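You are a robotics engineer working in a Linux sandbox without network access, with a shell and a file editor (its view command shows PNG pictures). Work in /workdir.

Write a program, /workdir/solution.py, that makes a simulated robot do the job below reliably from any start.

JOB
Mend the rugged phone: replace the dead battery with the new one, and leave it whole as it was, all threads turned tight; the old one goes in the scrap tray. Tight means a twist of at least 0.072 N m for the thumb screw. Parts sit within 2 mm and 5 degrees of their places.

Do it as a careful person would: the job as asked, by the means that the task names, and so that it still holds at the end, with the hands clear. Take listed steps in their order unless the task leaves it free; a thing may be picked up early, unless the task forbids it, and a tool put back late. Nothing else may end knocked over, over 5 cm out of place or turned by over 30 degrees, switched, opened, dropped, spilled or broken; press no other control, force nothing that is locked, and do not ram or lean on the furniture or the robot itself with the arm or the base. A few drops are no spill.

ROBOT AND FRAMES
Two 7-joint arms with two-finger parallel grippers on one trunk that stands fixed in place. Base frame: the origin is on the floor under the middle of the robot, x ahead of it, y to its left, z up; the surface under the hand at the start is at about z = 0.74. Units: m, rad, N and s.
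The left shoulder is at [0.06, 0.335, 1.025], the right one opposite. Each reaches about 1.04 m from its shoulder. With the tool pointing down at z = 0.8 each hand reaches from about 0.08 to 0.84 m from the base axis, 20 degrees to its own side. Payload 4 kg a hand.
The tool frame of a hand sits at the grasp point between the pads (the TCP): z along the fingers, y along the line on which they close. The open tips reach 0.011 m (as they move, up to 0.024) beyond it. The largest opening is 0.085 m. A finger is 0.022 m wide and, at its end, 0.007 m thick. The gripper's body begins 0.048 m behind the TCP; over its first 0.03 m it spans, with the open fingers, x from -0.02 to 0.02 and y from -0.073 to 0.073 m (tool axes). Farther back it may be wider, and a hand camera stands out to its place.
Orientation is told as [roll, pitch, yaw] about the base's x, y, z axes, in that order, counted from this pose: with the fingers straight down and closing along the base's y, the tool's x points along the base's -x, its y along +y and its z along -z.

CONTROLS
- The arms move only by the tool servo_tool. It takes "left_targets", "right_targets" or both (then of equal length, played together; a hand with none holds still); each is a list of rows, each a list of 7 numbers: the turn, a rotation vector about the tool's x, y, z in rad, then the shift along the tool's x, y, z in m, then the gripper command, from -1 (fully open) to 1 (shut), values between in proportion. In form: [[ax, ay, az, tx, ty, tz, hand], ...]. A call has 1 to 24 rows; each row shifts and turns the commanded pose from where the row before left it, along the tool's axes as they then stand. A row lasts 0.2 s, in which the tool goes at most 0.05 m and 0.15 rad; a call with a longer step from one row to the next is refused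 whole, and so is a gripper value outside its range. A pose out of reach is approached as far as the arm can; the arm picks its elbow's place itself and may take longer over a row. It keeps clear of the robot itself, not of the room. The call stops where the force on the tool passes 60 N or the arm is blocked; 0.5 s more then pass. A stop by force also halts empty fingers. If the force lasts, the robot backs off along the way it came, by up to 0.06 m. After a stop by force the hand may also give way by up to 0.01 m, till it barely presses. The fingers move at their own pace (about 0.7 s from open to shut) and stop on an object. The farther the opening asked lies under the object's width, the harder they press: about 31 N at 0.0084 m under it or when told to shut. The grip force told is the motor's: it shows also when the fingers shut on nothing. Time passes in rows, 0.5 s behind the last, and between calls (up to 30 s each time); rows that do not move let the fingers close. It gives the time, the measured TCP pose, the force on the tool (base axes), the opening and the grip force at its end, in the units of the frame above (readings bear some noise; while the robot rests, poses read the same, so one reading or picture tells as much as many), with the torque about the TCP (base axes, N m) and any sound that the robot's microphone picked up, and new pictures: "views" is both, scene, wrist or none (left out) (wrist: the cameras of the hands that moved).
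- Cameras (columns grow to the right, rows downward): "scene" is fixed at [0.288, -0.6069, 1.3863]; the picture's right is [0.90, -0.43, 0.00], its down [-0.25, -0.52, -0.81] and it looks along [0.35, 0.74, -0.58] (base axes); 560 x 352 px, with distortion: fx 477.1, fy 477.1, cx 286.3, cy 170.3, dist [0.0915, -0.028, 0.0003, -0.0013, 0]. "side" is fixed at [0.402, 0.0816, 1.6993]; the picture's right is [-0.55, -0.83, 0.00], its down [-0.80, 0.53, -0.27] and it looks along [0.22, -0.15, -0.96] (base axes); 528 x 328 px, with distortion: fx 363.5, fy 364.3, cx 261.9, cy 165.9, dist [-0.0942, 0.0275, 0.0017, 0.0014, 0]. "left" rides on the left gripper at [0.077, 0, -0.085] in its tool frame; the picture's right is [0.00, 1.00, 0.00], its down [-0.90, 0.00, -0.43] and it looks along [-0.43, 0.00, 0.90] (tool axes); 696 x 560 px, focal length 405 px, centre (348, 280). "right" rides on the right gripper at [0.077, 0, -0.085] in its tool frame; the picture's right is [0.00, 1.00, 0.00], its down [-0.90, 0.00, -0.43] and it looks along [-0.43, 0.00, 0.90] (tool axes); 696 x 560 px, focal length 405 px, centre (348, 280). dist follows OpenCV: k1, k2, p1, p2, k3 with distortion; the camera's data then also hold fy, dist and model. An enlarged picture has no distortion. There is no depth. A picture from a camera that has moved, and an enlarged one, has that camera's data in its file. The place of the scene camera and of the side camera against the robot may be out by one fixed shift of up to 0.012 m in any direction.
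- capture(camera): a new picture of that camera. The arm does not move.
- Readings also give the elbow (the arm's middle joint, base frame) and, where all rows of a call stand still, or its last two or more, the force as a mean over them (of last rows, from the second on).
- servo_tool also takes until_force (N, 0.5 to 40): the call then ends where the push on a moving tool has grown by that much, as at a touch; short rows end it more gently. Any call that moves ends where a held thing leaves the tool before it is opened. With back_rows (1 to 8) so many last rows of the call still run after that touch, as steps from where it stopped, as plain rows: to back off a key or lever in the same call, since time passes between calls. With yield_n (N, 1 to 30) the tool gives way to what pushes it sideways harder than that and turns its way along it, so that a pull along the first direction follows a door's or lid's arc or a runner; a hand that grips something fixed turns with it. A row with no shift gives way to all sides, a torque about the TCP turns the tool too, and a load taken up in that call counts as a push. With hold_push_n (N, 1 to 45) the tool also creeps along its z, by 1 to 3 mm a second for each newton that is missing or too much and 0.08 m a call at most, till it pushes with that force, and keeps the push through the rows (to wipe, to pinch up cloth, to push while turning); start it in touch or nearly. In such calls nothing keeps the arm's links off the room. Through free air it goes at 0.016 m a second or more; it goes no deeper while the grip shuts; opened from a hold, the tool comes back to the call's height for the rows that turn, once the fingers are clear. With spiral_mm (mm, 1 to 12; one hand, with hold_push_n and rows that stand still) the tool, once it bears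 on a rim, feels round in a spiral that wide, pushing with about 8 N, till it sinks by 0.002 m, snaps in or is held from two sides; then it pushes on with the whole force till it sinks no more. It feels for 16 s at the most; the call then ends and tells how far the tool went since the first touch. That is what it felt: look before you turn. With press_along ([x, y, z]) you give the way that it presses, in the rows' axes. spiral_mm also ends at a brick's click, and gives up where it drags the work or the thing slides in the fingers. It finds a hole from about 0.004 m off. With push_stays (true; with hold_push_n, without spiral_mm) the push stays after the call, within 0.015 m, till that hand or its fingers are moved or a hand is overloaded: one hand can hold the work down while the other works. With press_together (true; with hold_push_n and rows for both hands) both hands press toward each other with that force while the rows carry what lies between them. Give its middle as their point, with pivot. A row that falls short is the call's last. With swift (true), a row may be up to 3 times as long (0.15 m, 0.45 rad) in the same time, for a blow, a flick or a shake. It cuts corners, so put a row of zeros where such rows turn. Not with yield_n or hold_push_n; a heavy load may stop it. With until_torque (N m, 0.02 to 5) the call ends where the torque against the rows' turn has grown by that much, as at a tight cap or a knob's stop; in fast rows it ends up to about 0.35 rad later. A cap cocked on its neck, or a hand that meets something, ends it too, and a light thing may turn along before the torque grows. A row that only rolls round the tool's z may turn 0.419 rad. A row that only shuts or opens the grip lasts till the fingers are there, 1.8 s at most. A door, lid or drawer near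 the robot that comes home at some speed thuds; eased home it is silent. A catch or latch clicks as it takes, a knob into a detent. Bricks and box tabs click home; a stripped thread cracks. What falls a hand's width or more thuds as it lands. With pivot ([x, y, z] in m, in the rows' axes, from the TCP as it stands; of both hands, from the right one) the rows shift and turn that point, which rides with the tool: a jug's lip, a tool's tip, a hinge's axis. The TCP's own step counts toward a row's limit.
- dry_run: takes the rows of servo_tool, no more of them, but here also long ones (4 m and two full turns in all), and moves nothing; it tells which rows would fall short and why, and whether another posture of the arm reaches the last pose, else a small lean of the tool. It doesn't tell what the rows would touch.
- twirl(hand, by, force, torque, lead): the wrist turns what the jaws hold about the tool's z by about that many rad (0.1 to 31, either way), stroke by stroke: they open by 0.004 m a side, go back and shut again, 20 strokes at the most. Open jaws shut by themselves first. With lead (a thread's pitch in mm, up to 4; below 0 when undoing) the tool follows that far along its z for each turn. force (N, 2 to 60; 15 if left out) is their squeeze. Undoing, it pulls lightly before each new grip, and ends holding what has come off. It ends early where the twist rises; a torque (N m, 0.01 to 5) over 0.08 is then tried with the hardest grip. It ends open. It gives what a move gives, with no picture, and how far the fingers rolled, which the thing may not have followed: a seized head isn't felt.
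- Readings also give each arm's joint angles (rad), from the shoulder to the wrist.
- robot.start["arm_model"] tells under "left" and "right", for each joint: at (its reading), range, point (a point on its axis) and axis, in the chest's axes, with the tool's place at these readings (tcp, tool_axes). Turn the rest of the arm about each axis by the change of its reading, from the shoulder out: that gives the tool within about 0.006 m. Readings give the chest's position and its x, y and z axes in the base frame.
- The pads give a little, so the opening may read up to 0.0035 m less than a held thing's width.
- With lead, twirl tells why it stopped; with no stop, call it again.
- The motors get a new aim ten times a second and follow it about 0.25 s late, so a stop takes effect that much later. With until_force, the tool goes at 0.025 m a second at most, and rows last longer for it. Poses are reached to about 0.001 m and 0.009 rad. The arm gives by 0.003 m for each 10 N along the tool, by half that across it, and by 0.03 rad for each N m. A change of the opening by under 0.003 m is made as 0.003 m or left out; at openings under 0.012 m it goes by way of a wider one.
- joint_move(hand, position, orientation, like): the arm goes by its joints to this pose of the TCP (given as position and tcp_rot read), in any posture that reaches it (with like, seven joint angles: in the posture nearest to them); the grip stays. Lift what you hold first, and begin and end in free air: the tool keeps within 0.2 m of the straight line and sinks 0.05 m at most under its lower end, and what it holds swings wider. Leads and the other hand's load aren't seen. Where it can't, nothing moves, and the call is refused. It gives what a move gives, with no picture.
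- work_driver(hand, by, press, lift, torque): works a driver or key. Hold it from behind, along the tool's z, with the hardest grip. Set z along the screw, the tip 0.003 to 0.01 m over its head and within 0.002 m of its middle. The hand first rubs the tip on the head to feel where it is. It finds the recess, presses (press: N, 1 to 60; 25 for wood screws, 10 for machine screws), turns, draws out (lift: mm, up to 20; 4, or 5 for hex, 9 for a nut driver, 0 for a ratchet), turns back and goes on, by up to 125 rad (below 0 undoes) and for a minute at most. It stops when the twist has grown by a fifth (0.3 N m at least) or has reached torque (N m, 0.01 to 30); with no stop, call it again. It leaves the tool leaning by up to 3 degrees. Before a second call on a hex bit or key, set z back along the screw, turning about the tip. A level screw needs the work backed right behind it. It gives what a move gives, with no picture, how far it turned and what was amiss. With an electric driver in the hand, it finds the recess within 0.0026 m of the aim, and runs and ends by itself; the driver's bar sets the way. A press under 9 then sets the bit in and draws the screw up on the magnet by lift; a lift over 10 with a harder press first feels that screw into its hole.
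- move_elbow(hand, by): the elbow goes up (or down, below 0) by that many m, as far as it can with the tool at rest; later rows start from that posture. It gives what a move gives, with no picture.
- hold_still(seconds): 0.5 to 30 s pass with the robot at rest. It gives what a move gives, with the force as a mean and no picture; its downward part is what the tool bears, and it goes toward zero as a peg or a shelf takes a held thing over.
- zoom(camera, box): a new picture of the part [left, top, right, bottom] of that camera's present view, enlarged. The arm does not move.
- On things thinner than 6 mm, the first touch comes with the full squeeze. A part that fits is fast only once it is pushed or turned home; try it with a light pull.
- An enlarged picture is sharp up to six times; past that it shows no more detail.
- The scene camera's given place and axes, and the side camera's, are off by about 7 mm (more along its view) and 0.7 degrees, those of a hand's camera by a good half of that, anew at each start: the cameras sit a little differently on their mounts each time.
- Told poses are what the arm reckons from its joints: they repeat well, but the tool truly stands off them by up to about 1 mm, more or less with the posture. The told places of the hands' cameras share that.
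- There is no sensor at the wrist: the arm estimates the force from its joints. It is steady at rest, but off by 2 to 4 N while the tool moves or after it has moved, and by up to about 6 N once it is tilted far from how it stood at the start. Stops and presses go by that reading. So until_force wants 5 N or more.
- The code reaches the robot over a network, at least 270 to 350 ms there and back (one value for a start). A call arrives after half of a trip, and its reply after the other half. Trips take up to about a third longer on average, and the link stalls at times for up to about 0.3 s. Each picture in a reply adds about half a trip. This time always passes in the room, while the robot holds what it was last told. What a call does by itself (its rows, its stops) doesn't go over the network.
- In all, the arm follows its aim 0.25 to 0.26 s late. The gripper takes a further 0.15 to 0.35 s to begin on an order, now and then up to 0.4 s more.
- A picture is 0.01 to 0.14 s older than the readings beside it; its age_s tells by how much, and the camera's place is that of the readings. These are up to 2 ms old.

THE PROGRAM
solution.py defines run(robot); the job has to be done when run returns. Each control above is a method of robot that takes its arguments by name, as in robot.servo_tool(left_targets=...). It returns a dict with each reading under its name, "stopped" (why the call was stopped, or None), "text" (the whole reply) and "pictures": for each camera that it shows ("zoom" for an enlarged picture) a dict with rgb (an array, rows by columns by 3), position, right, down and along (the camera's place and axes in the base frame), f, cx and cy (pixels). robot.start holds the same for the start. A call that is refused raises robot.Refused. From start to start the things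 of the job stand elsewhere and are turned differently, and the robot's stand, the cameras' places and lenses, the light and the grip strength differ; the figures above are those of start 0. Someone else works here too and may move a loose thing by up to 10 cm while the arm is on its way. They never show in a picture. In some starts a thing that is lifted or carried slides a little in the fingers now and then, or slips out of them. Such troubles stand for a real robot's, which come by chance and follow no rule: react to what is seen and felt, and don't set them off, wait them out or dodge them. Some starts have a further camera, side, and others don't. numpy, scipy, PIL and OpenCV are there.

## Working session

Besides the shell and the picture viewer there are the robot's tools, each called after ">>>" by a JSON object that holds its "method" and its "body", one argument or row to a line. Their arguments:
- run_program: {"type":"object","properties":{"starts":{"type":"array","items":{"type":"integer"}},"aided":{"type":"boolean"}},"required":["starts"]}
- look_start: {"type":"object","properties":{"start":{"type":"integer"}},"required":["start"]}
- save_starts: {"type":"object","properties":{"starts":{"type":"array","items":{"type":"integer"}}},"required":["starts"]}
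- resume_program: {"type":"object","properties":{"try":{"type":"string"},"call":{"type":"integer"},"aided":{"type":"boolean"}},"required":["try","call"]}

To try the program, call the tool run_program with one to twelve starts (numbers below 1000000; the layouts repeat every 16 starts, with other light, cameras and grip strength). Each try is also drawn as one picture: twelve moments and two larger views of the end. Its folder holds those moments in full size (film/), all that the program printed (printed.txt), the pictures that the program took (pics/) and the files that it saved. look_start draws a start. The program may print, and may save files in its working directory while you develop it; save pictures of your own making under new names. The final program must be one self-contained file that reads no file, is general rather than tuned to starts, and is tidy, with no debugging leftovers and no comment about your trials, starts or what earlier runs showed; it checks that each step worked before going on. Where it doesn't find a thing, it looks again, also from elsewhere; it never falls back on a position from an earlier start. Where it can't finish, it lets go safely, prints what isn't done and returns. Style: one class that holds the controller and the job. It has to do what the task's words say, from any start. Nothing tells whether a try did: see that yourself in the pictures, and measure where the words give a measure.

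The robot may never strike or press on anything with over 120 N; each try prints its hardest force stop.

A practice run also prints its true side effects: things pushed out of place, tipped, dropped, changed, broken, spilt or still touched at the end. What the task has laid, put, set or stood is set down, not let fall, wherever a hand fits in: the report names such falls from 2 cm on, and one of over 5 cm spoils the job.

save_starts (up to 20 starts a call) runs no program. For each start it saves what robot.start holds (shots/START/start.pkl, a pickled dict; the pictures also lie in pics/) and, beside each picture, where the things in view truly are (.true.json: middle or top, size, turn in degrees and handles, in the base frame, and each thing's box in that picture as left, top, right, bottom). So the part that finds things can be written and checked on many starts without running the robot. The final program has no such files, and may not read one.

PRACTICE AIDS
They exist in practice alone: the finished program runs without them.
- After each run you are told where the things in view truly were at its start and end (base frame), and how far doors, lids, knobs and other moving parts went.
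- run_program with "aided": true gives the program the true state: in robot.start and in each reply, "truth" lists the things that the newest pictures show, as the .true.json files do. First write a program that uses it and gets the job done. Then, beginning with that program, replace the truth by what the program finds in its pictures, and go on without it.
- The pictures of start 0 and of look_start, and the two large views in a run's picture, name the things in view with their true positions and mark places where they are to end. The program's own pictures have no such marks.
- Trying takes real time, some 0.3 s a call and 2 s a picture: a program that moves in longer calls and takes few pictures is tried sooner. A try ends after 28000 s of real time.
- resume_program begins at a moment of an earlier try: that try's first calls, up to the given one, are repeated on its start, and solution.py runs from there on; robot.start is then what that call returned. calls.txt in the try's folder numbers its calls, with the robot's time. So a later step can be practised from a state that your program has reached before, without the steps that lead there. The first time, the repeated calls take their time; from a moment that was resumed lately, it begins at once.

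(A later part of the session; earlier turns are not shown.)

```bash
cd /workdir && ls && cat job.py
```

```text
__pycache__
cal0.py
cal1.py
fix0.npy
fix1.npy
fix2.npy
fix4.npy
fix7.npy
fix8.npy
geo.py
geo2.py
job.py
lib.py
m_scene.png
m_side.png
mont.py
pics
runs
shots
show_truth.py
solution.py
start0
t1.py
t2.py
t3.py
tri.py
v.png
v2.png
vis.py
vt.py
"""Replace the battery of a rugged phone that lies in a jig.

The right hand does the work and looks with its own camera; the left hand holds the phone
down while the clips are pulled. The two thumb screws stay standing in the cover.

A hand's stance is (x, y, z, yaw, lean): the point between its shut fingertips, its heading
(the way its camera looks), and how far its wrist is tipped toward that heading.
A part's frame lies in the middle of its top face. The phone's frame lies in the middle of
the bay, level with the rim, with x toward the phone's lenses.
"""
from collections import namedtuple

import cv2
import numpy as np
from scipy.optimize import least_squares
from scipy.spatial.transform import Rotation

PI = np.pi
View = namedtuple('View', 'rgb camera focal centre')
Part = namedtuple('Part', 'name size colour patch outline seat turn depth')
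Trouble = RuntimeError


# ---------------------------------------------------------------------------- geometry

def frame(x=0.0, y=0.0, z=0.0, yaw=0.0, pitch=0.0, roll=0.0):
    pose = np.eye(4)
    pose[:3, :3] = Rotation.from_euler('xyz', [roll, pitch, yaw]).as_matrix()
    pose[:3, 3] = x, y, z
    return pose


def placed(pose, points):
    return np.asarray(points, float) @ pose[:3, :3].T + pose[:3, 3]


def heading(pose):
    return np.arctan2(pose[1, 0], pose[0, 0])


def tilt(pose):
    return np.arccos(min(1.0, pose[2, 2]))


def nearest_angle(angle, near, period=2 * PI):
    return angle - period * np.round((angle - near) / period)


def stance_of(pose, near_yaw):
    return np.array([*pose[:3, 3], nearest_angle(heading(pose), near_yaw), -np.arcsin(pose[2, 0])])


def up(height):
    return np.array([0, 0, height, 0, 0.0])


# ---------------------------------------------------------------------------- the robot

TIP = 0.024                         # from the TCP to the shut fingertips
TOOL = frame(z=TIP, pitch=PI)       # the tool's frame in the hand's frame
SHOULDER = np.array([0.06, -0.335, 1.025])
WRIST, REACH = 0.3335, 0.716        # fingertips to wrist; right shoulder to wrist at the most
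WIDE = 0.085
LEFT_REST = np.array([0.38, 0.28, 1.03, 2.1, 0.0])


def tip_rise(opening, lean=0.0):
    """How far the fingers' lowest corner stands above the stance's point."""
    rise = np.interp(opening, [0.016, 0.03, 0.045, 0.055, 0.065, 0.075, 0.085],
                     [0.0, 0.0007, 0.0026, 0.0043, 0.0066, 0.0096, 0.0133])
    return rise * np.cos(lean) - 0.011 * abs(np.sin(lean))


def stretch(stance):
    return np.linalg.norm(placed(frame(*stance), [0, 0, WRIST]) - SHOULDER)


def bearing(point):
    return np.arctan2(point[1] - SHOULDER[1], point[0] - SHOULDER[0])


def within_reach(point, yaw):
    """The most upright stance at a point that the right arm reaches."""
    side = -1 if np.cos(yaw - bearing(point)) > 0 else 1
    stances = [np.array([*point, yaw, side * lean]) for lean in np.arange(0, 0.7, 0.02)]
    return next((s for s in stances if stretch(s) <= REACH), min(stances, key=stretch))


def roll_range(point):
    """The headings between which the right wrist rolls freely over a point."""
    return bearing(point) - 5.75, bearing(point) - 0.15


# ---------------------------------------------------------------------------- the things

def box_edge(x, z, length, width, tone):
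    """Rows of point, outward normal and tone: the mix of R, G and B that falls outward."""
    rows = []
    for nx, ny, half, run in ((1, 0, length, width), (-1, 0, length, width),
                              (0, 1, width, length), (0, -1, width, length)):
        for t in np.linspace(0.0012 - run / 2, run / 2 - 0.0012, int(run / 0.002) + 1):
            rows.append([x + nx * half / 2 - ny * t, ny * half / 2 + nx * t, z, nx, ny, 0, *tone])
    return np.array(rows)


def ring_edge(x, z, radius, tone):
    return np.array([[x + radius * np.cos(a), radius * np.sin(a), z, np.cos(a), np.sin(a), 0, *tone]
                     for a in np.arange(20) * PI / 10])


SCREW_X = 0.0591
MAT_Z, TABLE_Z = -0.0255, -0.0295   # below the phone's rim
NOMINAL_RIM = 0.769
STRIPES = np.vstack([box_edge(0.011 * i, 0.0008, 0.004, 0.04, (-1, 0, 0)) for i in range(-3, 4)])
OPEN_PHONE = np.vstack([ring_edge(SCREW_X, 0, 0.0025, (0, 0, -1)), ring_edge(-SCREW_X, 0, 0.0025, (0, 0, -1)),
                        box_edge(0, 0, 0.1068, 0.0468, (0, 0, -1))])
SOCKET = np.vstack([box_edge(0.0421, -0.0057, 0.011, 0.016, (1, 0, 0)),
                    box_edge(0.0421, -0.0057, 0.0056, 0.0107, (-1, 0, 0))])

# patch: x, length and width of the coloured area; seat: x and z in the phone's frame;
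# turn: the hand's heading against the part's; depth: of the fingertips below the top face.
COVER = Part('cover', (0.134, 0.058, 0.0109), 'orange', (0, 0.134, 0.058),
             np.vstack([STRIPES, box_edge(0, 0, 0.134, 0.058, (1, 0, -1))]), (0, 0.0053), -PI, 0.0045)
BRACKET = Part('bracket', (0.012, 0.054, 0.005), 'white', (0, 0.012, 0.054),
               box_edge(0, 0, 0.0118, 0.0539, (0.7, 0.3, 0)), (-0.012, -0.0005), -1.5 * PI, 0.0042)
CONNECTOR = Part('connector', (0.036, 0.015, 0.008), 'orange', (0, 0.036, 0.015),
                 box_edge(0, 0, 0.0359, 0.0149, (1, 0, -0.3)), (0.0281, -0.0005), -PI, 0.0043)
NEW_BATTERY = Part('new battery', (0.054, 0.045, 0.007), 'green', (0, 0.054, 0.045),
                   np.vstack([box_edge(0, 0, 0.054, 0.045, (-0.3, 1, -0.5)),
                              box_edge(-0.0173, 0.0002, 0.0105, 0.0355, (1, 0, 0))]),
                   (-0.008, -0.0056), -0.5 * PI, 0.006)
DEAD_BATTERY = Part('dead battery', (0.054, 0.045, 0.007), 'red', (-0.0173, 0.0105, 0.0355),
                    np.vstack([box_edge(0, 0, 0.054, 0.045, (-0.6, -0.2, 0)),
                               box_edge(-0.0173, 0.0002, 0.0105, 0.0355, (1, -1, 0))]),
                    (-0.008, -0.0056), -0.5 * PI, 0.006)
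TRAY = Part('scrap tray', (0.11, 0.13, 0.017), 'red', (0, 0.11, 0.13), None, None, None, None)
MAT = Part('mat', (0.216, 0.216, 0.004), 'blue', (0, 0.216, 0.216), None, None, None, None)
MAT_FITTINGS = ((0.094, 0.055, 0.026, 0.074), (-0.056, 0.058, 0.008, 0.082), (-0.086, 0.058, 0.008, 0.082))


# ---------------------------------------------------------------------------- seeing

def project(view, points):
    local = (points - view.camera[:3, 3]) @ view.camera[:3, :3]
    return view.centre + view.focal * local[..., :2] / np.maximum(local[..., 2:], 1e-3)


def sample(image, pixels, outside=0):
    pixels = np.clip(pixels, -1e4, 1e4).astype(np.float32)
    return cv2.remap(image, pixels[..., 0], pixels[..., 1], cv2.INTER_LINEAR, borderValue=outside)


def ground_grid(centre, half, z, step=0.002):
    offsets = np.arange(-half, half + step / 2, step)
    x, y = np.meshgrid(centre[0] + offsets, centre[1] + offsets, indexing='ij')
    return np.stack([x, y, np.full_like(x, z)], -1)


def colour_map(rgb, colour):
    """1 where the picture has the colour, -1 where it has another, 0 where it is too dark to tell."""
    r, g, b = cv2.GaussianBlur(rgb, (0, 0), 1.0).transpose(2, 0, 1)
    value = np.maximum(np.maximum(r, g), b)
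    light = np.percentile(value[::8, ::8], 75)
    mask = {'orange': (g < 0.82 * r) & (b < 0.62 * r) & (g - b > 0.14 * r),
            'red': (g < 0.62 * r) & (g - b < 0.12 * r),
            'green': (g > 1.2 * r) & (g > 1.08 * b),
            'blue': (b > 1.15 * g) & (b > 1.5 * r),
            'white': (b > 0.88 * r) & (r > 0.72 * b) & (r > 0.7 * light),
            'table': (r > 0.85 * g) & (g > 0.8 * r) & (b < g) & (b > 0.6 * g) & (g > 0.45 * light)}[colour]
    return np.where(mask & (value > 0.2 * light), 1, np.where(value > 0.4 * light, -1, 0)).astype(np.float32)


def inside(points, pose, length, width):
    local = (points - pose[:3, 3]) @ pose[:3, :3]
    return (abs(local[..., 0]) <= length / 2) & (abs(local[..., 1]) <= width / 2)


def spot(view, part, centre, half, z, count=1):
    """The best matches of a part's coloured patch at height z, as (score, pose)."""
    shift, length, width = part.patch
    grid = ground_grid(centre, half + length / 2, z)
    colours = sample(colour_map(view.rgb, part.colour), project(view, grid))
    stencil = ground_grid((0, 0), 0.002 * np.ceil(np.hypot(length, width) / 0.004 + 6), 0)
    yaws = np.arange(-15, 15) * PI / 30
    scores = []
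    for yaw in yaws:
        core = inside(stencil, frame(yaw=yaw), length, width).astype(np.float32)
        band = inside(stencil, frame(yaw=yaw), length + 0.02, width + 0.02) - core
        scores.append(cv2.filter2D(colours, -1, core / core.sum(), borderType=cv2.BORDER_CONSTANT)
                      - cv2.filter2D(colours.clip(0), -1, band / band.sum(), borderType=cv2.BORDER_CONSTANT))
    scores = np.array(scores)
    matches = []
    for _ in range(count):
        k, i, j = np.unravel_index(scores.argmax(), scores.shape)
        matches.append((scores[k, i, j], frame(*grid[i, j], yaws[k])))
        scores[:, np.linalg.norm(grid - grid[i, j], axis=-1) < max(length, width) / 2] = -1
    return matches


def image_normals(view, outline, pose):
    points, outward = placed(pose, outline[:, :3]), outline[:, 3:6] @ pose[:3, :3].T
    pixels = project(view, points)
    along = project(view, points + 1e-4 * np.cross(pose[:3, 2], outward)) - pixels
    normals = along[:, ::-1] * [1, -1] / np.linalg.norm(along, axis=1, keepdims=True)
    return pixels, normals * np.sign(((project(view, points + 1e-4 * outward) - pixels) * normals).sum(1))[:, None]


def snap(view, outline, pose, span, turn=0.06):
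    """Shifts and turns a pose in its own plane to where the outline meets the most edges."""
    soft = cv2.GaussianBlur(view.rgb, (0, 0), 1.2)
    shifts = ground_grid((0, 0), span, 0, 0.0008).reshape(-1, 1, 3)
    best = []
    for yaw in np.linspace(-turn, turn, 2 * int(np.ceil(turn / 0.03)) + 1):
        turned = pose @ frame(yaw=yaw)
        normals = image_normals(view, outline, turned)[1]
        pixels = project(view, placed(turned, outline[:, :3] + shifts))
        fall = ((sample(soft, pixels - 1.5 * normals) - sample(soft, pixels + 1.5 * normals)) * outline[:, 6:]).sum(-1)
        score = (fall / (abs(fall) + 20)).mean(1)
        best.append((score.max(), turned @ frame(*shifts[score.argmax(), 0])))
    return max(best, key=lambda match: match[0])[1]


def find_edges(view, outline, pose, reach):
    """For each outline point: the edge near it in the picture, its normal, and whether it is clear."""
    pixels, normals = image_normals(view, outline, pose)
    steps = np.arange(-reach - 1.5, reach + 1.6, 0.5)
    line = pixels[:, None] + steps[:, None] * normals[:, None]
    profile = sum(sample(view.rgb, line + side * normals[:, None, ::-1] * [1, -1]) for side in (-1, 0, 1)) / 3
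    profile = (profile * outline[:, None, 6:]).sum(-1)
    fall = profile[:, :-4] - profile[:, 4:]
    rows, peak = np.arange(len(fall)), fall[:, 1:-1].argmax(1) + 1
    before, top, after = fall[rows, peak - 1], fall[rows, peak], fall[rows, peak + 1]
    offset = steps[peak + 2] + 0.25 * np.clip((before - after) / np.minimum(before - 2 * top + after, -1e-6), -2, 2)
    in_view = (pixels > 8).all(1) & (pixels < np.array(view.rgb.shape[1::-1]) - 8).all(1)
    return pixels + offset[:, None] * normals, normals, in_view & (top > 7) & (top >= before) & (top >= after)


def misfit(view, outline, pose, edges):
    pixels, normals, clear = edges
    return ((project(view, placed(pose, outline[:, :3])) - pixels) * normals).sum(1)[clear]


FLAT = np.array([3e-3, 3e-3, 1e-6, 0.1, 1e-5, 1e-5])
FREE = np.array([5e-3, 5e-3, 5e-3, 0.1, 0.1, 0.1])


def fit(view, outline, start, slack):
    """The pose that lays an outline on its edges, and the share of the outline that then agrees."""
    change = np.zeros(6)
    for reach in (3.5, 2.5, 2):
        edges = find_edges(view, outline, start @ frame(*change * slack), reach)
        change = least_squares(lambda c: np.r_[misfit(view, outline, start @ frame(*c * slack), edges), 0.5 * c],
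                               change, loss='cauchy', f_scale=0.5, max_nfev=25).x
    pose = start @ frame(*change * slack)
    return pose, (abs(misfit(view, outline, pose, edges)) < 1).sum() / len(outline)


def recognise(view, part, centre, half, z, near_yaw):
    """Finds a part around a point; gives its pose, or None."""
    found = []
    for score, patch in spot(view, part, centre, half, z, count=3):
        if score < 0.25:
            break
        yaw = nearest_angle(heading(patch), near_yaw, PI)
        for way in (0, PI) if "battery" in part.name else (0,):
            rough = frame(*patch[:3, 3], yaw + way) @ frame(-part.patch[0])
            pose, share = fit(view, part.outline, snap(view, part.outline, rough, 0.005), FREE)
            found.append((share, pose))
        if max(share for share, _ in found) > 0.75:
            break
    share, pose = max(found, key=lambda match: match[0], default=(0, None))
    return pose if share > 0.55 else None
```

```bash
cd /workdir && cat lib.py && echo ------- && cat vt.py && echo ------ && cat cal1.py && echo ----- && cat t3.py && cat mont.py
```

```text
import numpy as np, cv2, pickle, json
from scipy.spatial.transform import Rotation as Rot
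np.set_printoptions(precision=4,suppress=True,linewidth=160)
R0=np.diag([-1.,1.,-1.])
def ori(roll=0,pitch=0,yaw=0): return Rot.from_euler('xyz',[roll,pitch,yaw]).as_matrix()@R0
def g_of(w): return float(np.clip(1-2*w/0.085,-1,1))
def ext(w): return float(np.interp(w,[0,.008,.016,.03,.045,.055,.065,.075,.085],[.0238,.024,.0241,.0233,.0214,.0197,.0174,.0144,.0107]))
class A:
    def __init__(s,robot,g=None):
        s.r=robot; s.last=robot.start; s.n=0
        s.g={h:g_of(s.last[h+'_width']) for h in('left','right')} if 'left_width' in s.last else {}
        if g is not None: s.g['right']=g
        s.c={h:s.pose(h) for h in('left','right')}
        s.truth(s.last)
    def pose(s,h='right'):
        return np.array(s.last[h+'_position']), ori(*s.last[h+'_tcp_rot'])
    def log(s,tag,h='right'):
        r=s.last
        extra=[l[:150] for l in r["text"].split("\n") if not l.startswith(("left_","right_","chest","clock","stopped","right joints","left joints"))]
        print(f"[{s.n}] {tag} t={r['clock']} p={r[h+'_position']} r={r[h+'_tcp_rot']} F={r[h+'_wrist_force']} T={r[h+'_ft_torque']} w={r[h+'_width']} gf={r[h+'_gripper_force']} {(r['stopped'] or '')[:75]}",extra or '')
    def call(s,name,h='right',tag='',**k):
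        r=getattr(s.r,name)(**k); s.n+=1
        if 'right_position' in r and name not in('capture','zoom'):
            s.last=r; s.log(tag or name,h)
        s.truth(r)
        return r
    def send(s,rows,h='right',tag='',**k):
        p,R=s.c[h]; q,Q=p,R; out=[]
        for row in rows:
            p=p+R@np.array(row[3:6]); R=R@Rot.from_rotvec(row[:3]).as_matrix()
            if not any(row[:6]): out.append(row); continue
            rv=np.round(Rot.from_matrix(Q.T@R).as_rotvec(),4); d=np.round(Q.T@(p-q),4)
            if not any(row[:2]): rv[:2]=0
            q=q+Q@d; Q=Q@Rot.from_rotvec(rv).as_matrix(); out.append([*map(float,rv),*map(float,d),row[6]])
        rows=out
        while rows:
            part,rows=rows[:24],rows[24:]
            r=s.call('servo_tool',h,tag,**{h+'_targets':part},**k)
            p,R=s.c[h]
            for row in part:
                p=p+R@np.array(row[3:6]); R=R@Rot.from_rotvec(row[:3]).as_matrix()
            s.c[h]=(p,R)
            if r['stopped'] or 'out of reach' in r['text'] or 'hold_push_n' in k or 'yield_n' in k:
                s.c[h]=s.pose(h)
            if r['stopped'] or 'out of reach' in r['text']: break
        return r
    def rows(s,p0,R0_,p1,R1,g,step=0.04,rstep=0.14):
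        rv=Rot.from_matrix(R0_.T@R1).as_rotvec()
        n=max(1,int(np.ceil(max(np.linalg.norm(p1-p0)/step,np.linalg.norm(rv)/rstep))))
        out=[];R=R0_
        for i in range(n):
            d=R.T@((p1-p0)/n)
            out.append([*map(float,rv/n),*map(float,d),g])
            R=R@Rot.from_rotvec(rv/n).as_matrix()
        return out
    def move(s,p,R=None,w=None,h='right',step=0.04,still=0,tag='move',**k):
        p0,Rc=s.c[h]
        if R is None: R=Rc
        if w is not None: s.g[h]=g_of(w)
        rows=s.rows(p0,Rc,np.array(p,float),R,s.g[h],step)+[[0,0,0,0,0,0,s.g[h]]]*still
        return s.send(rows,h,tag,**k)
    def settle(s,p,R=None,h='right',tol=0.0003,n=3,**k):
        s.move(p,R,h=h,**k)
        for i in range(n):
            e=np.array(p)-s.pose(h)[0]
            if np.linalg.norm(e[:2])<tol: break
            s.move(s.c[h][0]+e*0.8,h=h,tag='trim')
    def rel(s,d,**k):
        return s.move(s.c[k.get('h','right')][0]+np.array(d),**k)
    def roll(s,by,lead=0,h='right',step=0.41,**k):
        n=int(np.ceil(abs(by)/step))
        return s.send([[0,0,by/n,0,0,lead*by/n/(2*np.pi),s.g[h]]]*n,h,f'roll {by}',**k)
    def grip(s,w,h='right',**k):
        s.g[h]=g_of(w)
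        return s.send([[0,0,0,0,0,0,s.g[h]]],h,f'grip {w}',**k)
    def cap(s,c='right'):
        r=s.call('capture',camera=c); return r['pictures'][c]
    def zoom(s,box,c='right'):
        r=s.call('zoom',camera=c,box=[int(b) for b in box]); return r['pictures']['zoom']
    def truth(s,r):
        if r.get('truth'): s.tr=r['truth']
    def ptruth(s,*names):
        for t in s.tr:
            if names and not any(n in t['name'] for n in names): continue
            if t['name'] in('leaflet','fix scrap','scrap tray') and not names: continue
            print('    ',*[v for k,v in t.items() if k!='box'])
def proj(pic,P):
    d=np.asarray(P,float)-pic['position']
    z=d@np.array(pic['along'])
    return np.stack([pic['cx']+pic['f']*(d@np.array(pic['right']))/z,pic['cy']+pic['f']*(d@np.array(pic['down']))/z],-1)
def back(pic,uv,z):
    uv=np.asarray(uv,float)
    d=np.array(pic['along'])+np.multiply.outer((uv[...,0]-pic['cx'])/pic['f'],pic['right'])+np.multiply.outer((uv[...,1]-pic['cy'])/pic['f'],pic['down'])
    return np.array(pic['position'])+d*((z-pic['position'][2])/d[...,2])[...,None]
def load(path):
    j=json.load(open(path[:-4]+'.json')); j['rgb']=cv2.imread(path)[...,::-1].copy()
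    for k in('position','right','down','along'): j[k]=np.array(j[k])
    return j
SH=np.array([0.06,-0.335,1.025])
def lean_ori(yaw,lean): return ori(0,-lean,yaw)
def tcp_for(P,yaw,lean,w):
    "P: point on the grip line, level with the lowest corner of the finger tips"
    R=lean_ori(yaw,lean)
    tip=np.array(P,float)+[0,0,0.011*abs(np.sin(lean))]
    return tip-R[:,2]*ext(w)-np.array([np.cos(yaw),np.sin(yaw),0])*0.003*np.tan(lean),R
def reach(p,R): return np.linalg.norm(p-R[:,2]*0.3095-SH)
def swing(a,centre,by,rise=0,step=0.15,pre=(),h='right',**k):
    n=int(np.ceil(abs(by)/step)); p,R=a.c[h]; rows=list(pre); Z=Rot.from_rotvec([0,0,by/n]).as_matrix()
    c=np.array([centre[0],centre[1],0])
    for i in range(n):
        p1=c+Z@(p-c)+[0,0,rise/n]
        rows.append([*map(float,R.T@[0,0,by/n]),*map(float,R.T@(p1-p)),a.g[h]]); p,R=p1,Z@R
    return a.send(rows,h,f'swing {by:.2f}',**k)

def yawto(a,p,yaw0,lean0,yaw1,lean1,w=None,h='right'):
    if w is not None: a.g[h]=g_of(w)
    p0,R=a.c[h]; n=max(1,int(np.ceil(max(abs(yaw1-yaw0)/0.35,abs(lean1-lean0)/0.1,np.linalg.norm(np.array(p)-p0)/0.05)))); rows=[]; q=p0
    for i in range(1,n+1):
        t=i/n; R1=lean_ori(yaw0+(yaw1-yaw0)*t,lean0+(lean1-lean0)*t); q1=p0+(np.array(p)-p0)*t
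        rows.append([*map(float,Rot.from_matrix(R.T@R1).as_rotvec()),*map(float,R.T@(q1-q)),a.g[h]]); q,R=q1,R1
    return a.send(rows,h,'yawto',swift=True)
def view(a,C,yaw0,yaw,hgt,lean=0,lean0=0,w=0.085):
    "camera axis through C, camera hgt above it"
    R=lean_ori(yaw,lean); al=R@np.array([-0.43,0,0.903]); cam=np.array(C)-al*hgt/-al[2]
    yawto(a,cam-R@np.array([0.077,0,-0.085]),yaw0,lean0,yaw,lean,w=w)
    a.send([[0,0,0,0,0,0,a.g['right']]])
    return a.cap()
-------
from job import *
import json,glob,pickle,time
import vis
np.set_printoptions(precision=4,suppress=True,linewidth=170)
def mk(pic,fix=np.zeros(6)):
    v=vis.View(pic,fix); T=np.eye(4); T[:3,:3]=v.R; T[:3,3]=v.p
    return View(np.asarray(pic['rgb']).astype(np.float32),T,pic['f'],v.c-0.5)
def ld(path,fix=np.zeros(6)):
    j=json.load(open(path[:-4]+'.json')); j['rgb']=cv2.imread(path)[...,::-1].copy(); return mk(j,fix)
def truth(st):
    T={}
    for x in glob.glob(f'shots/{st}/pics/*true.json')+glob.glob(f'shots/{st}/*true.json'):
        j=json.load(open(x))
        for t in (j if isinstance(j,list) else j.get('things',[])): T[t['name']]=t
    return T
def sp(T): return None if T is None else f'({T[0,3]:.4f},{T[1,3]:.4f},{T[2,3]:.4f}) yaw {np.degrees(heading(T)):.1f} tilt {np.degrees(tilt(T)):.1f}'
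def draw(view,items,gamma=0.7,scale=1):
    im=(np.clip(view.rgb/255,0,1)**gamma*255).astype(np.uint8); im=np.ascontiguousarray(cv2.resize(im,None,fx=scale,fy=scale,interpolation=cv2.INTER_CUBIC))
    for o,T in items:
        for u in project(view,placed(T,o[:,:3])): cv2.circle(im,tuple(int(x) for x in np.round((u+0.5)*scale-0.5)),0 if scale==1 else 1,(255,0,255),-1)
    return im[::-1,::-1]
------
from cal0 import *
for s,C in TRUE.items():
    V=views(f'016_start{s}'); V=V[3:9]; obs=[]
    for v in V:
        t,sc=coarse(v,C); x,e,n,ok,r=fit1(v,t,stripes()); obs.append((e,n,ok))
    P0,N0=stripes()
    def res(q,per=False):
        P=P0+N0*q[9]
        W=P@rz(q[8]).T+[q[6],q[7],0.775]
        out=[((v.fix(q[:6]).proj(W[ok])-e[ok])*n[ok]).sum(1) for v,(e,n,ok) in zip(V,obs)]
        return out if per else np.concatenate(out)
    q=least_squares(res,np.r_[np.zeros(6),C,0,0],loss='soft_l1',f_scale=0.3,x_scale=[.001]*3+[.003]*3+[.001,.001,.003,1e-4]).x
    print(s,'cam',q[:3]*1e3,np.degrees(q[3:6]),'obj',(q[6:8]-C)*1e3,np.degrees(q[8]).round(2),'geo',q[9:]*1e3,[float(round(r.std(),2)) for r in res(q,True)])
    np.save(f'fix{s}.npy',q[:6])
    for v,(e,n,ok) in zip(V,obs):
        f=lambda x:((v.proj((P0+N0*q[9])[ok]@rz(x[3]).T+x[:3])-e[ok])*n[ok]).sum(1)
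        x=least_squares(f,np.r_[q[6:8],0.775,q[8]],x_scale=[.001]*3+[.01]).x
        print('     ',(x[:3]-np.r_[q[6:8],0.775])*1e3,np.degrees(x[3]-q[8]).round(2))
-----
from vt import *
for s in (0,1,2,4,7,8):
    F=sorted(glob.glob(f'runs/016_start{s}/pics/*right.png')); fx=np.load(f'fix{s}.npy'); T=truth(s); C=T['back cover']['centre']
    v=ld(F[2],fx); t=time.process_time()
    print(s,'cover',[round(float(a),2) for a,b in spot(v,COVER,(0.62,-0.05),0.25,0.774,3)],sp(recognise(v,COVER,(0.62,-0.05),0.25,0.774,0)),round(time.process_time()-t,2))
    m=spot(v,MAT,(C[0],C[1]-0.2),0.1,0.744)[0]; print('   mat',round(float(m[0]),2),sp(np.linalg.inv(frame(*C))@m[1]))
    m=spot(v,TRAY,C,0.25,0.757)[0]; print('   tray',round(float(m[0]),2),sp(m[1]),T['scrap tray']['centre'])
    for i in (2,10,11,12):
        v=ld(F[i],fx); print('   bat',i,[round(float(a),2) for a,b in spot(v,NEW_BATTERY,(C[0],C[1]-0.2),0.15,0.751,2)],sp(recognise(v,NEW_BATTERY,(C[0],C[1]-0.2),0.15,0.751,0)),T['new battery']['centre'],T['new battery']['yaw']+90)
import cv2,numpy as np,sys
fs=sys.argv[1:]
a=[cv2.imread(f) for f in fs]
a=[x[::-1,::-1] if x.shape[0]==560 else cv2.copyMakeBorder(x,0,560-x.shape[0],0,696-x.shape[1],0) for x in a]
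if len(a)>1 and len(a)%2: a.append(a[0]*0)
cv2.imwrite('/workdir/v.png',a[0] if len(a)==1 else np.vstack([np.hstack(a[i:i+2]) for i in range(0,len(a),2)]))
```

```bash
cd /workdir && cat solution.py && ls runs && ls runs/021_start0 runs/021_start0/pics | head -60 && cat show_truth.py && cat vis.py | head -60
```

```text
import sys; sys.path.insert(0,'/workdir')
from lib import *
def run(robot):
    a=A(robot); a.log=lambda *x,**k:None
    def tr(t):
        r=a.last; a.cap(); print(t,[q['yaw'] for q in sorted(a.tr,key=lambda q:q.get('centre',[0])[0]) if 'thumb' in q['name']],r['right_width'],r['right_gripper_force'],r['right_tcp_rot'][2],r['right_ft_torque'][2],(r['stopped'] or '')[:60],[l for l in r['text'].split('\n') if 'heard' in l or 'rolled' in l])
    S=np.array([0.619-0.059+0.0002,-0.0215,0.7995])
    yawto(a,S+[0,0,0.04],0,0,-1.0,0,w=0.026); a.move(S,step=0.01,still=1); a.grip(0.010)
    a.roll(-1.2,0.0007); tr('undo'); a.grip(0.026)
    for tq in (0.03,0.05,0.072,0.09,0.12,0.16,0.22,0.3,0.45):
        r=a.call('twirl',hand='right',by=1.5,force=20,torque=tq,lead=0.7); a.c['right']=a.pose(); a.g['right']=g_of(r['right_width']); tr(tq)
    a.rel([0,0,0.04],w=0.026); S[0]+=0.118
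    y=a.last['right_tcp_rot'][2]
    yawto(a,S+[0,0,0.04],y,0,0.0,0,w=0.026); a.move(S,step=0.01,still=1)
    for w in (0.013,0.010,0.007,0.0):
        a.grip(w)
        for i in range(2):
            a.roll(0.65); tr(w)
002_start0
003_start0
004_start0
005_start0
006_start0
007_start0
008_start0
009_start0
010_start0
011_start0
012_start0
013_start0
014_start0
015_start0
016_start0
016_start1
016_start2
016_start4
016_start7
016_start8
017_start0
018_start0
019_start0
020_start0
021_start0
022_start2
022_start3
022_start4
022_start9
023_start1
024_start1
runs/021_start0:
calls.txt
film
film.png
pics
printed.txt
solution.py

runs/021_start0/pics:
282_right.json
282_right.png
287_right.json
287_right.png
290_right.json
290_right.png
293_right.json
293_right.png
297_right.json
297_right.png
299_right.json
299_right.png
304_right.json
304_right.png
306_right.json
306_right.png
311_right.json
311_right.png
313_right.json
313_right.png
317_right.json
317_right.png
320_right.json
320_right.png
323_right.json
323_right.png
import json,glob
for i in range(16):
    d={}
    for f in glob.glob(f'shots/{i}/pics/*.true.json'):
        for t in json.load(open(f))['things']:
            c=t.get('centre',t.get('top'))
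            d[(t['name'],tuple(c))]=(t['yaw'],t['size'])
    print(i)
    for k in sorted(d): 
        if k[0]!='fix scrap': print('   ',k,d[k])
import numpy as np, cv2, json, glob
from scipy.spatial.transform import Rotation as Rot
from scipy.optimize import least_squares
from scipy.ndimage import map_coordinates
np.set_printoptions(precision=4,suppress=True,linewidth=160)
class View:
    def __init__(s,pic,fix=np.zeros(6)):
        s.rgb=np.asarray(pic['rgb']); s.f=pic['f']; s.c=np.array([pic['cx'],pic['cy']])
        s.p0=np.array(pic['position'],float)
        u,_,vt=np.linalg.svd(np.array([pic['right'],pic['down'],pic['along']]).T); s.R0=u@vt
        s.fix(fix)
    def fix(s,c):
        s.p=s.p0+s.R0@c[:3]; s.R=s.R0@Rot.from_rotvec(c[3:6]).as_matrix(); return s
    def proj(s,P):
        d=(np.asarray(P,float)-s.p)@s.R
        return s.c+s.f*d[...,:2]/d[...,2:]-0.5
    def ray(s,uv):
        uv=(np.asarray(uv,float)+0.5-s.c)/s.f
        return np.concatenate([uv,np.ones_like(uv[...,:1])],-1)@s.R.T
    def back(s,uv,z):
        d=s.ray(uv); return s.p+d*((z-s.p[2])/d[...,2:])
    def ortho(s,c,z,half,res,img=None,yaw=0):
        "rows: -x (far at top), cols: -y"
        a=np.arange(-half[0],half[0]+1e-9,res)[::-1]; b=np.arange(-half[1],half[1]+1e-9,res)[::-1]
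        A,B=np.meshgrid(a,b,indexing='ij'); cs,sn=np.cos(yaw),np.sin(yaw)
        P=np.stack([c[0]+cs*A-sn*B,c[1]+sn*A+cs*B,np.full_like(A,z)],-1); uv=s.proj(P).astype(np.float32)
        return cv2.remap(s.rgb if img is None else img,uv[...,0],uv[...,1],cv2.INTER_CUBIC)
def loadv(path,fix=np.zeros(6)):
    j=json.load(open(path[:-4]+'.json')); j['rgb']=cv2.imread(path)[...,::-1].copy(); return View(j,fix)
def views(run,pat='right'): return [loadv(f) for f in sorted(glob.glob(f'/workdir/runs/{run}/pics/*{pat}.png'))]
def save(ims,cols=None,name='v.png'):
    h=max(i.shape[0] for i in ims); w=max(i.shape[1] for i in ims); cols=cols or len(ims)
    ims=[cv2.copyMakeBorder(np.ascontiguousarray(i if i.ndim==3 else np.dstack([i]*3)).astype(np.uint8),0,h-i.shape[0],0,w-i.shape[1],0) for i in ims]
    while len(ims)%cols: ims.append(ims[0]*0)
    cv2.imwrite('/workdir/'+name,np.vstack([np.hstack(ims[i:i+cols]) for i in range(0,len(ims),cols)])[...,::-1])
def rz(a): return Rot.from_rotvec([0,0,a]).as_matrix()
def chroma(rgb):
    f=cv2.GaussianBlur(rgb.astype(np.float32),(0,0),0.8)
    return f/(f.sum(-1,keepdims=True)+12)
def rect(cx,cy,lx,ly,z,step=0.002,trim=0.0008,sides='nswe'):
    "points and outward normals"
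    P=[];N=[]
    for key,n,half,run in (('n',(1,0),lx/2,ly),('s',(-1,0),lx/2,ly),('w',(0,1),ly/2,lx),('e',(0,-1),ly/2,lx)):
        if key not in sides: continue
        L=run-2*trim; t=np.linspace(-L/2,L/2,max(2,int(L/step)+1)); n=np.array([*n,0.]); tang=np.array([-n[1],n[0],0])
        P.append(np.array([cx,cy,z])+n*half+t[:,None]*tang); N.append(np.tile(n,(len(t),1)))
    return np.vstack(P),np.vstack(N)
def circ(cx,cy,r,z,n=24):
    a=np.arange(n)*2*np.pi/n; N=np.stack([np.cos(a),np.sin(a),0*a],1); return np.array([cx,cy,z])+r*N,N
def join(*m): return np.vstack([a[0] for a in m]),np.vstack([a[1] for a in m])
def measure(v,img,P,N,R,t,reach,sign=1):
    "img falls going outward when sign=+1"
    W=P@R.T+t; uv=v.proj(W); T=np.cross([0,0,1.],N)@R.T
    tg=v.proj(W+T*1e-4)-uv; tg/=np.linalg.norm(tg,axis=1,keepdims=True)
    n=np.stack([tg[:,1],-tg[:,0]],1); n*=np.sign(((v.proj(W+N@R.T*1e-4)-uv)*n).sum(1))[:,None]
    s=np.arange(-reach-2,reach+2.01,0.5)
    q=uv[:,None,None]+s[None,:,None,None]*n[:,None,None]+np.array([-1.,0,1])[None,None,:,None]*tg[:,None,None]
    prof=map_coordinates(img,[q[...,1],q[...,0]],order=1,mode='nearest').mean(2)
    d=-(prof[:,4:]-prof[:,:-4]); d=d*sign if sign else abs(d); s=s[2:-2]
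    k=np.argmax(d[:,2:-2],1)+2; i=np.arange(len(k)); a,b,c=d[i,k-1],d[i,k],d[i,k+1]
```

View /workdir/start0/pics/000_side.png

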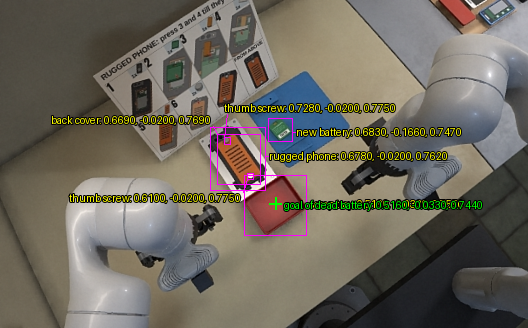

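```bash
cd /workdir && python3 mont.py runs/015_start0/pics/194_right.png runs/020_start0/pics/237_right.png runs/021_start0/pics/287_right.png runs/021_start0/pics/323_right.png; ls runs/020_start0/pics runs/015_start0/pics
```

```text
runs/015_start0/pics:
178_right.json
178_right.png
180_right.json
180_right.png
182_right.json
182_right.png
184_right.json
184_right.png
185_scene.json
185_scene.png
189_right.json
189_right.png
194_right.json
194_right.png
198_right.json
198_right.png
201_right.json
201_right.png
202_zoom.json
202_zoom.png
205_right.json
205_right.png
209_right.json
209_right.png

runs/020_start0/pics:
237_right.json
237_right.png
240_right.json
240_right.png
242_right.json
242_right.png
247_right.json
247_right.png
250_right.json
250_right.png
255_right.json
255_right.png
256_scene.json
256_scene.png
260_right.json
260_right.png
269_right.json
269_right.png
271_right.json
271_right.png
273_right.json
273_right.png
277_right.json
277_right.png
280_right.json
280_right.png
```

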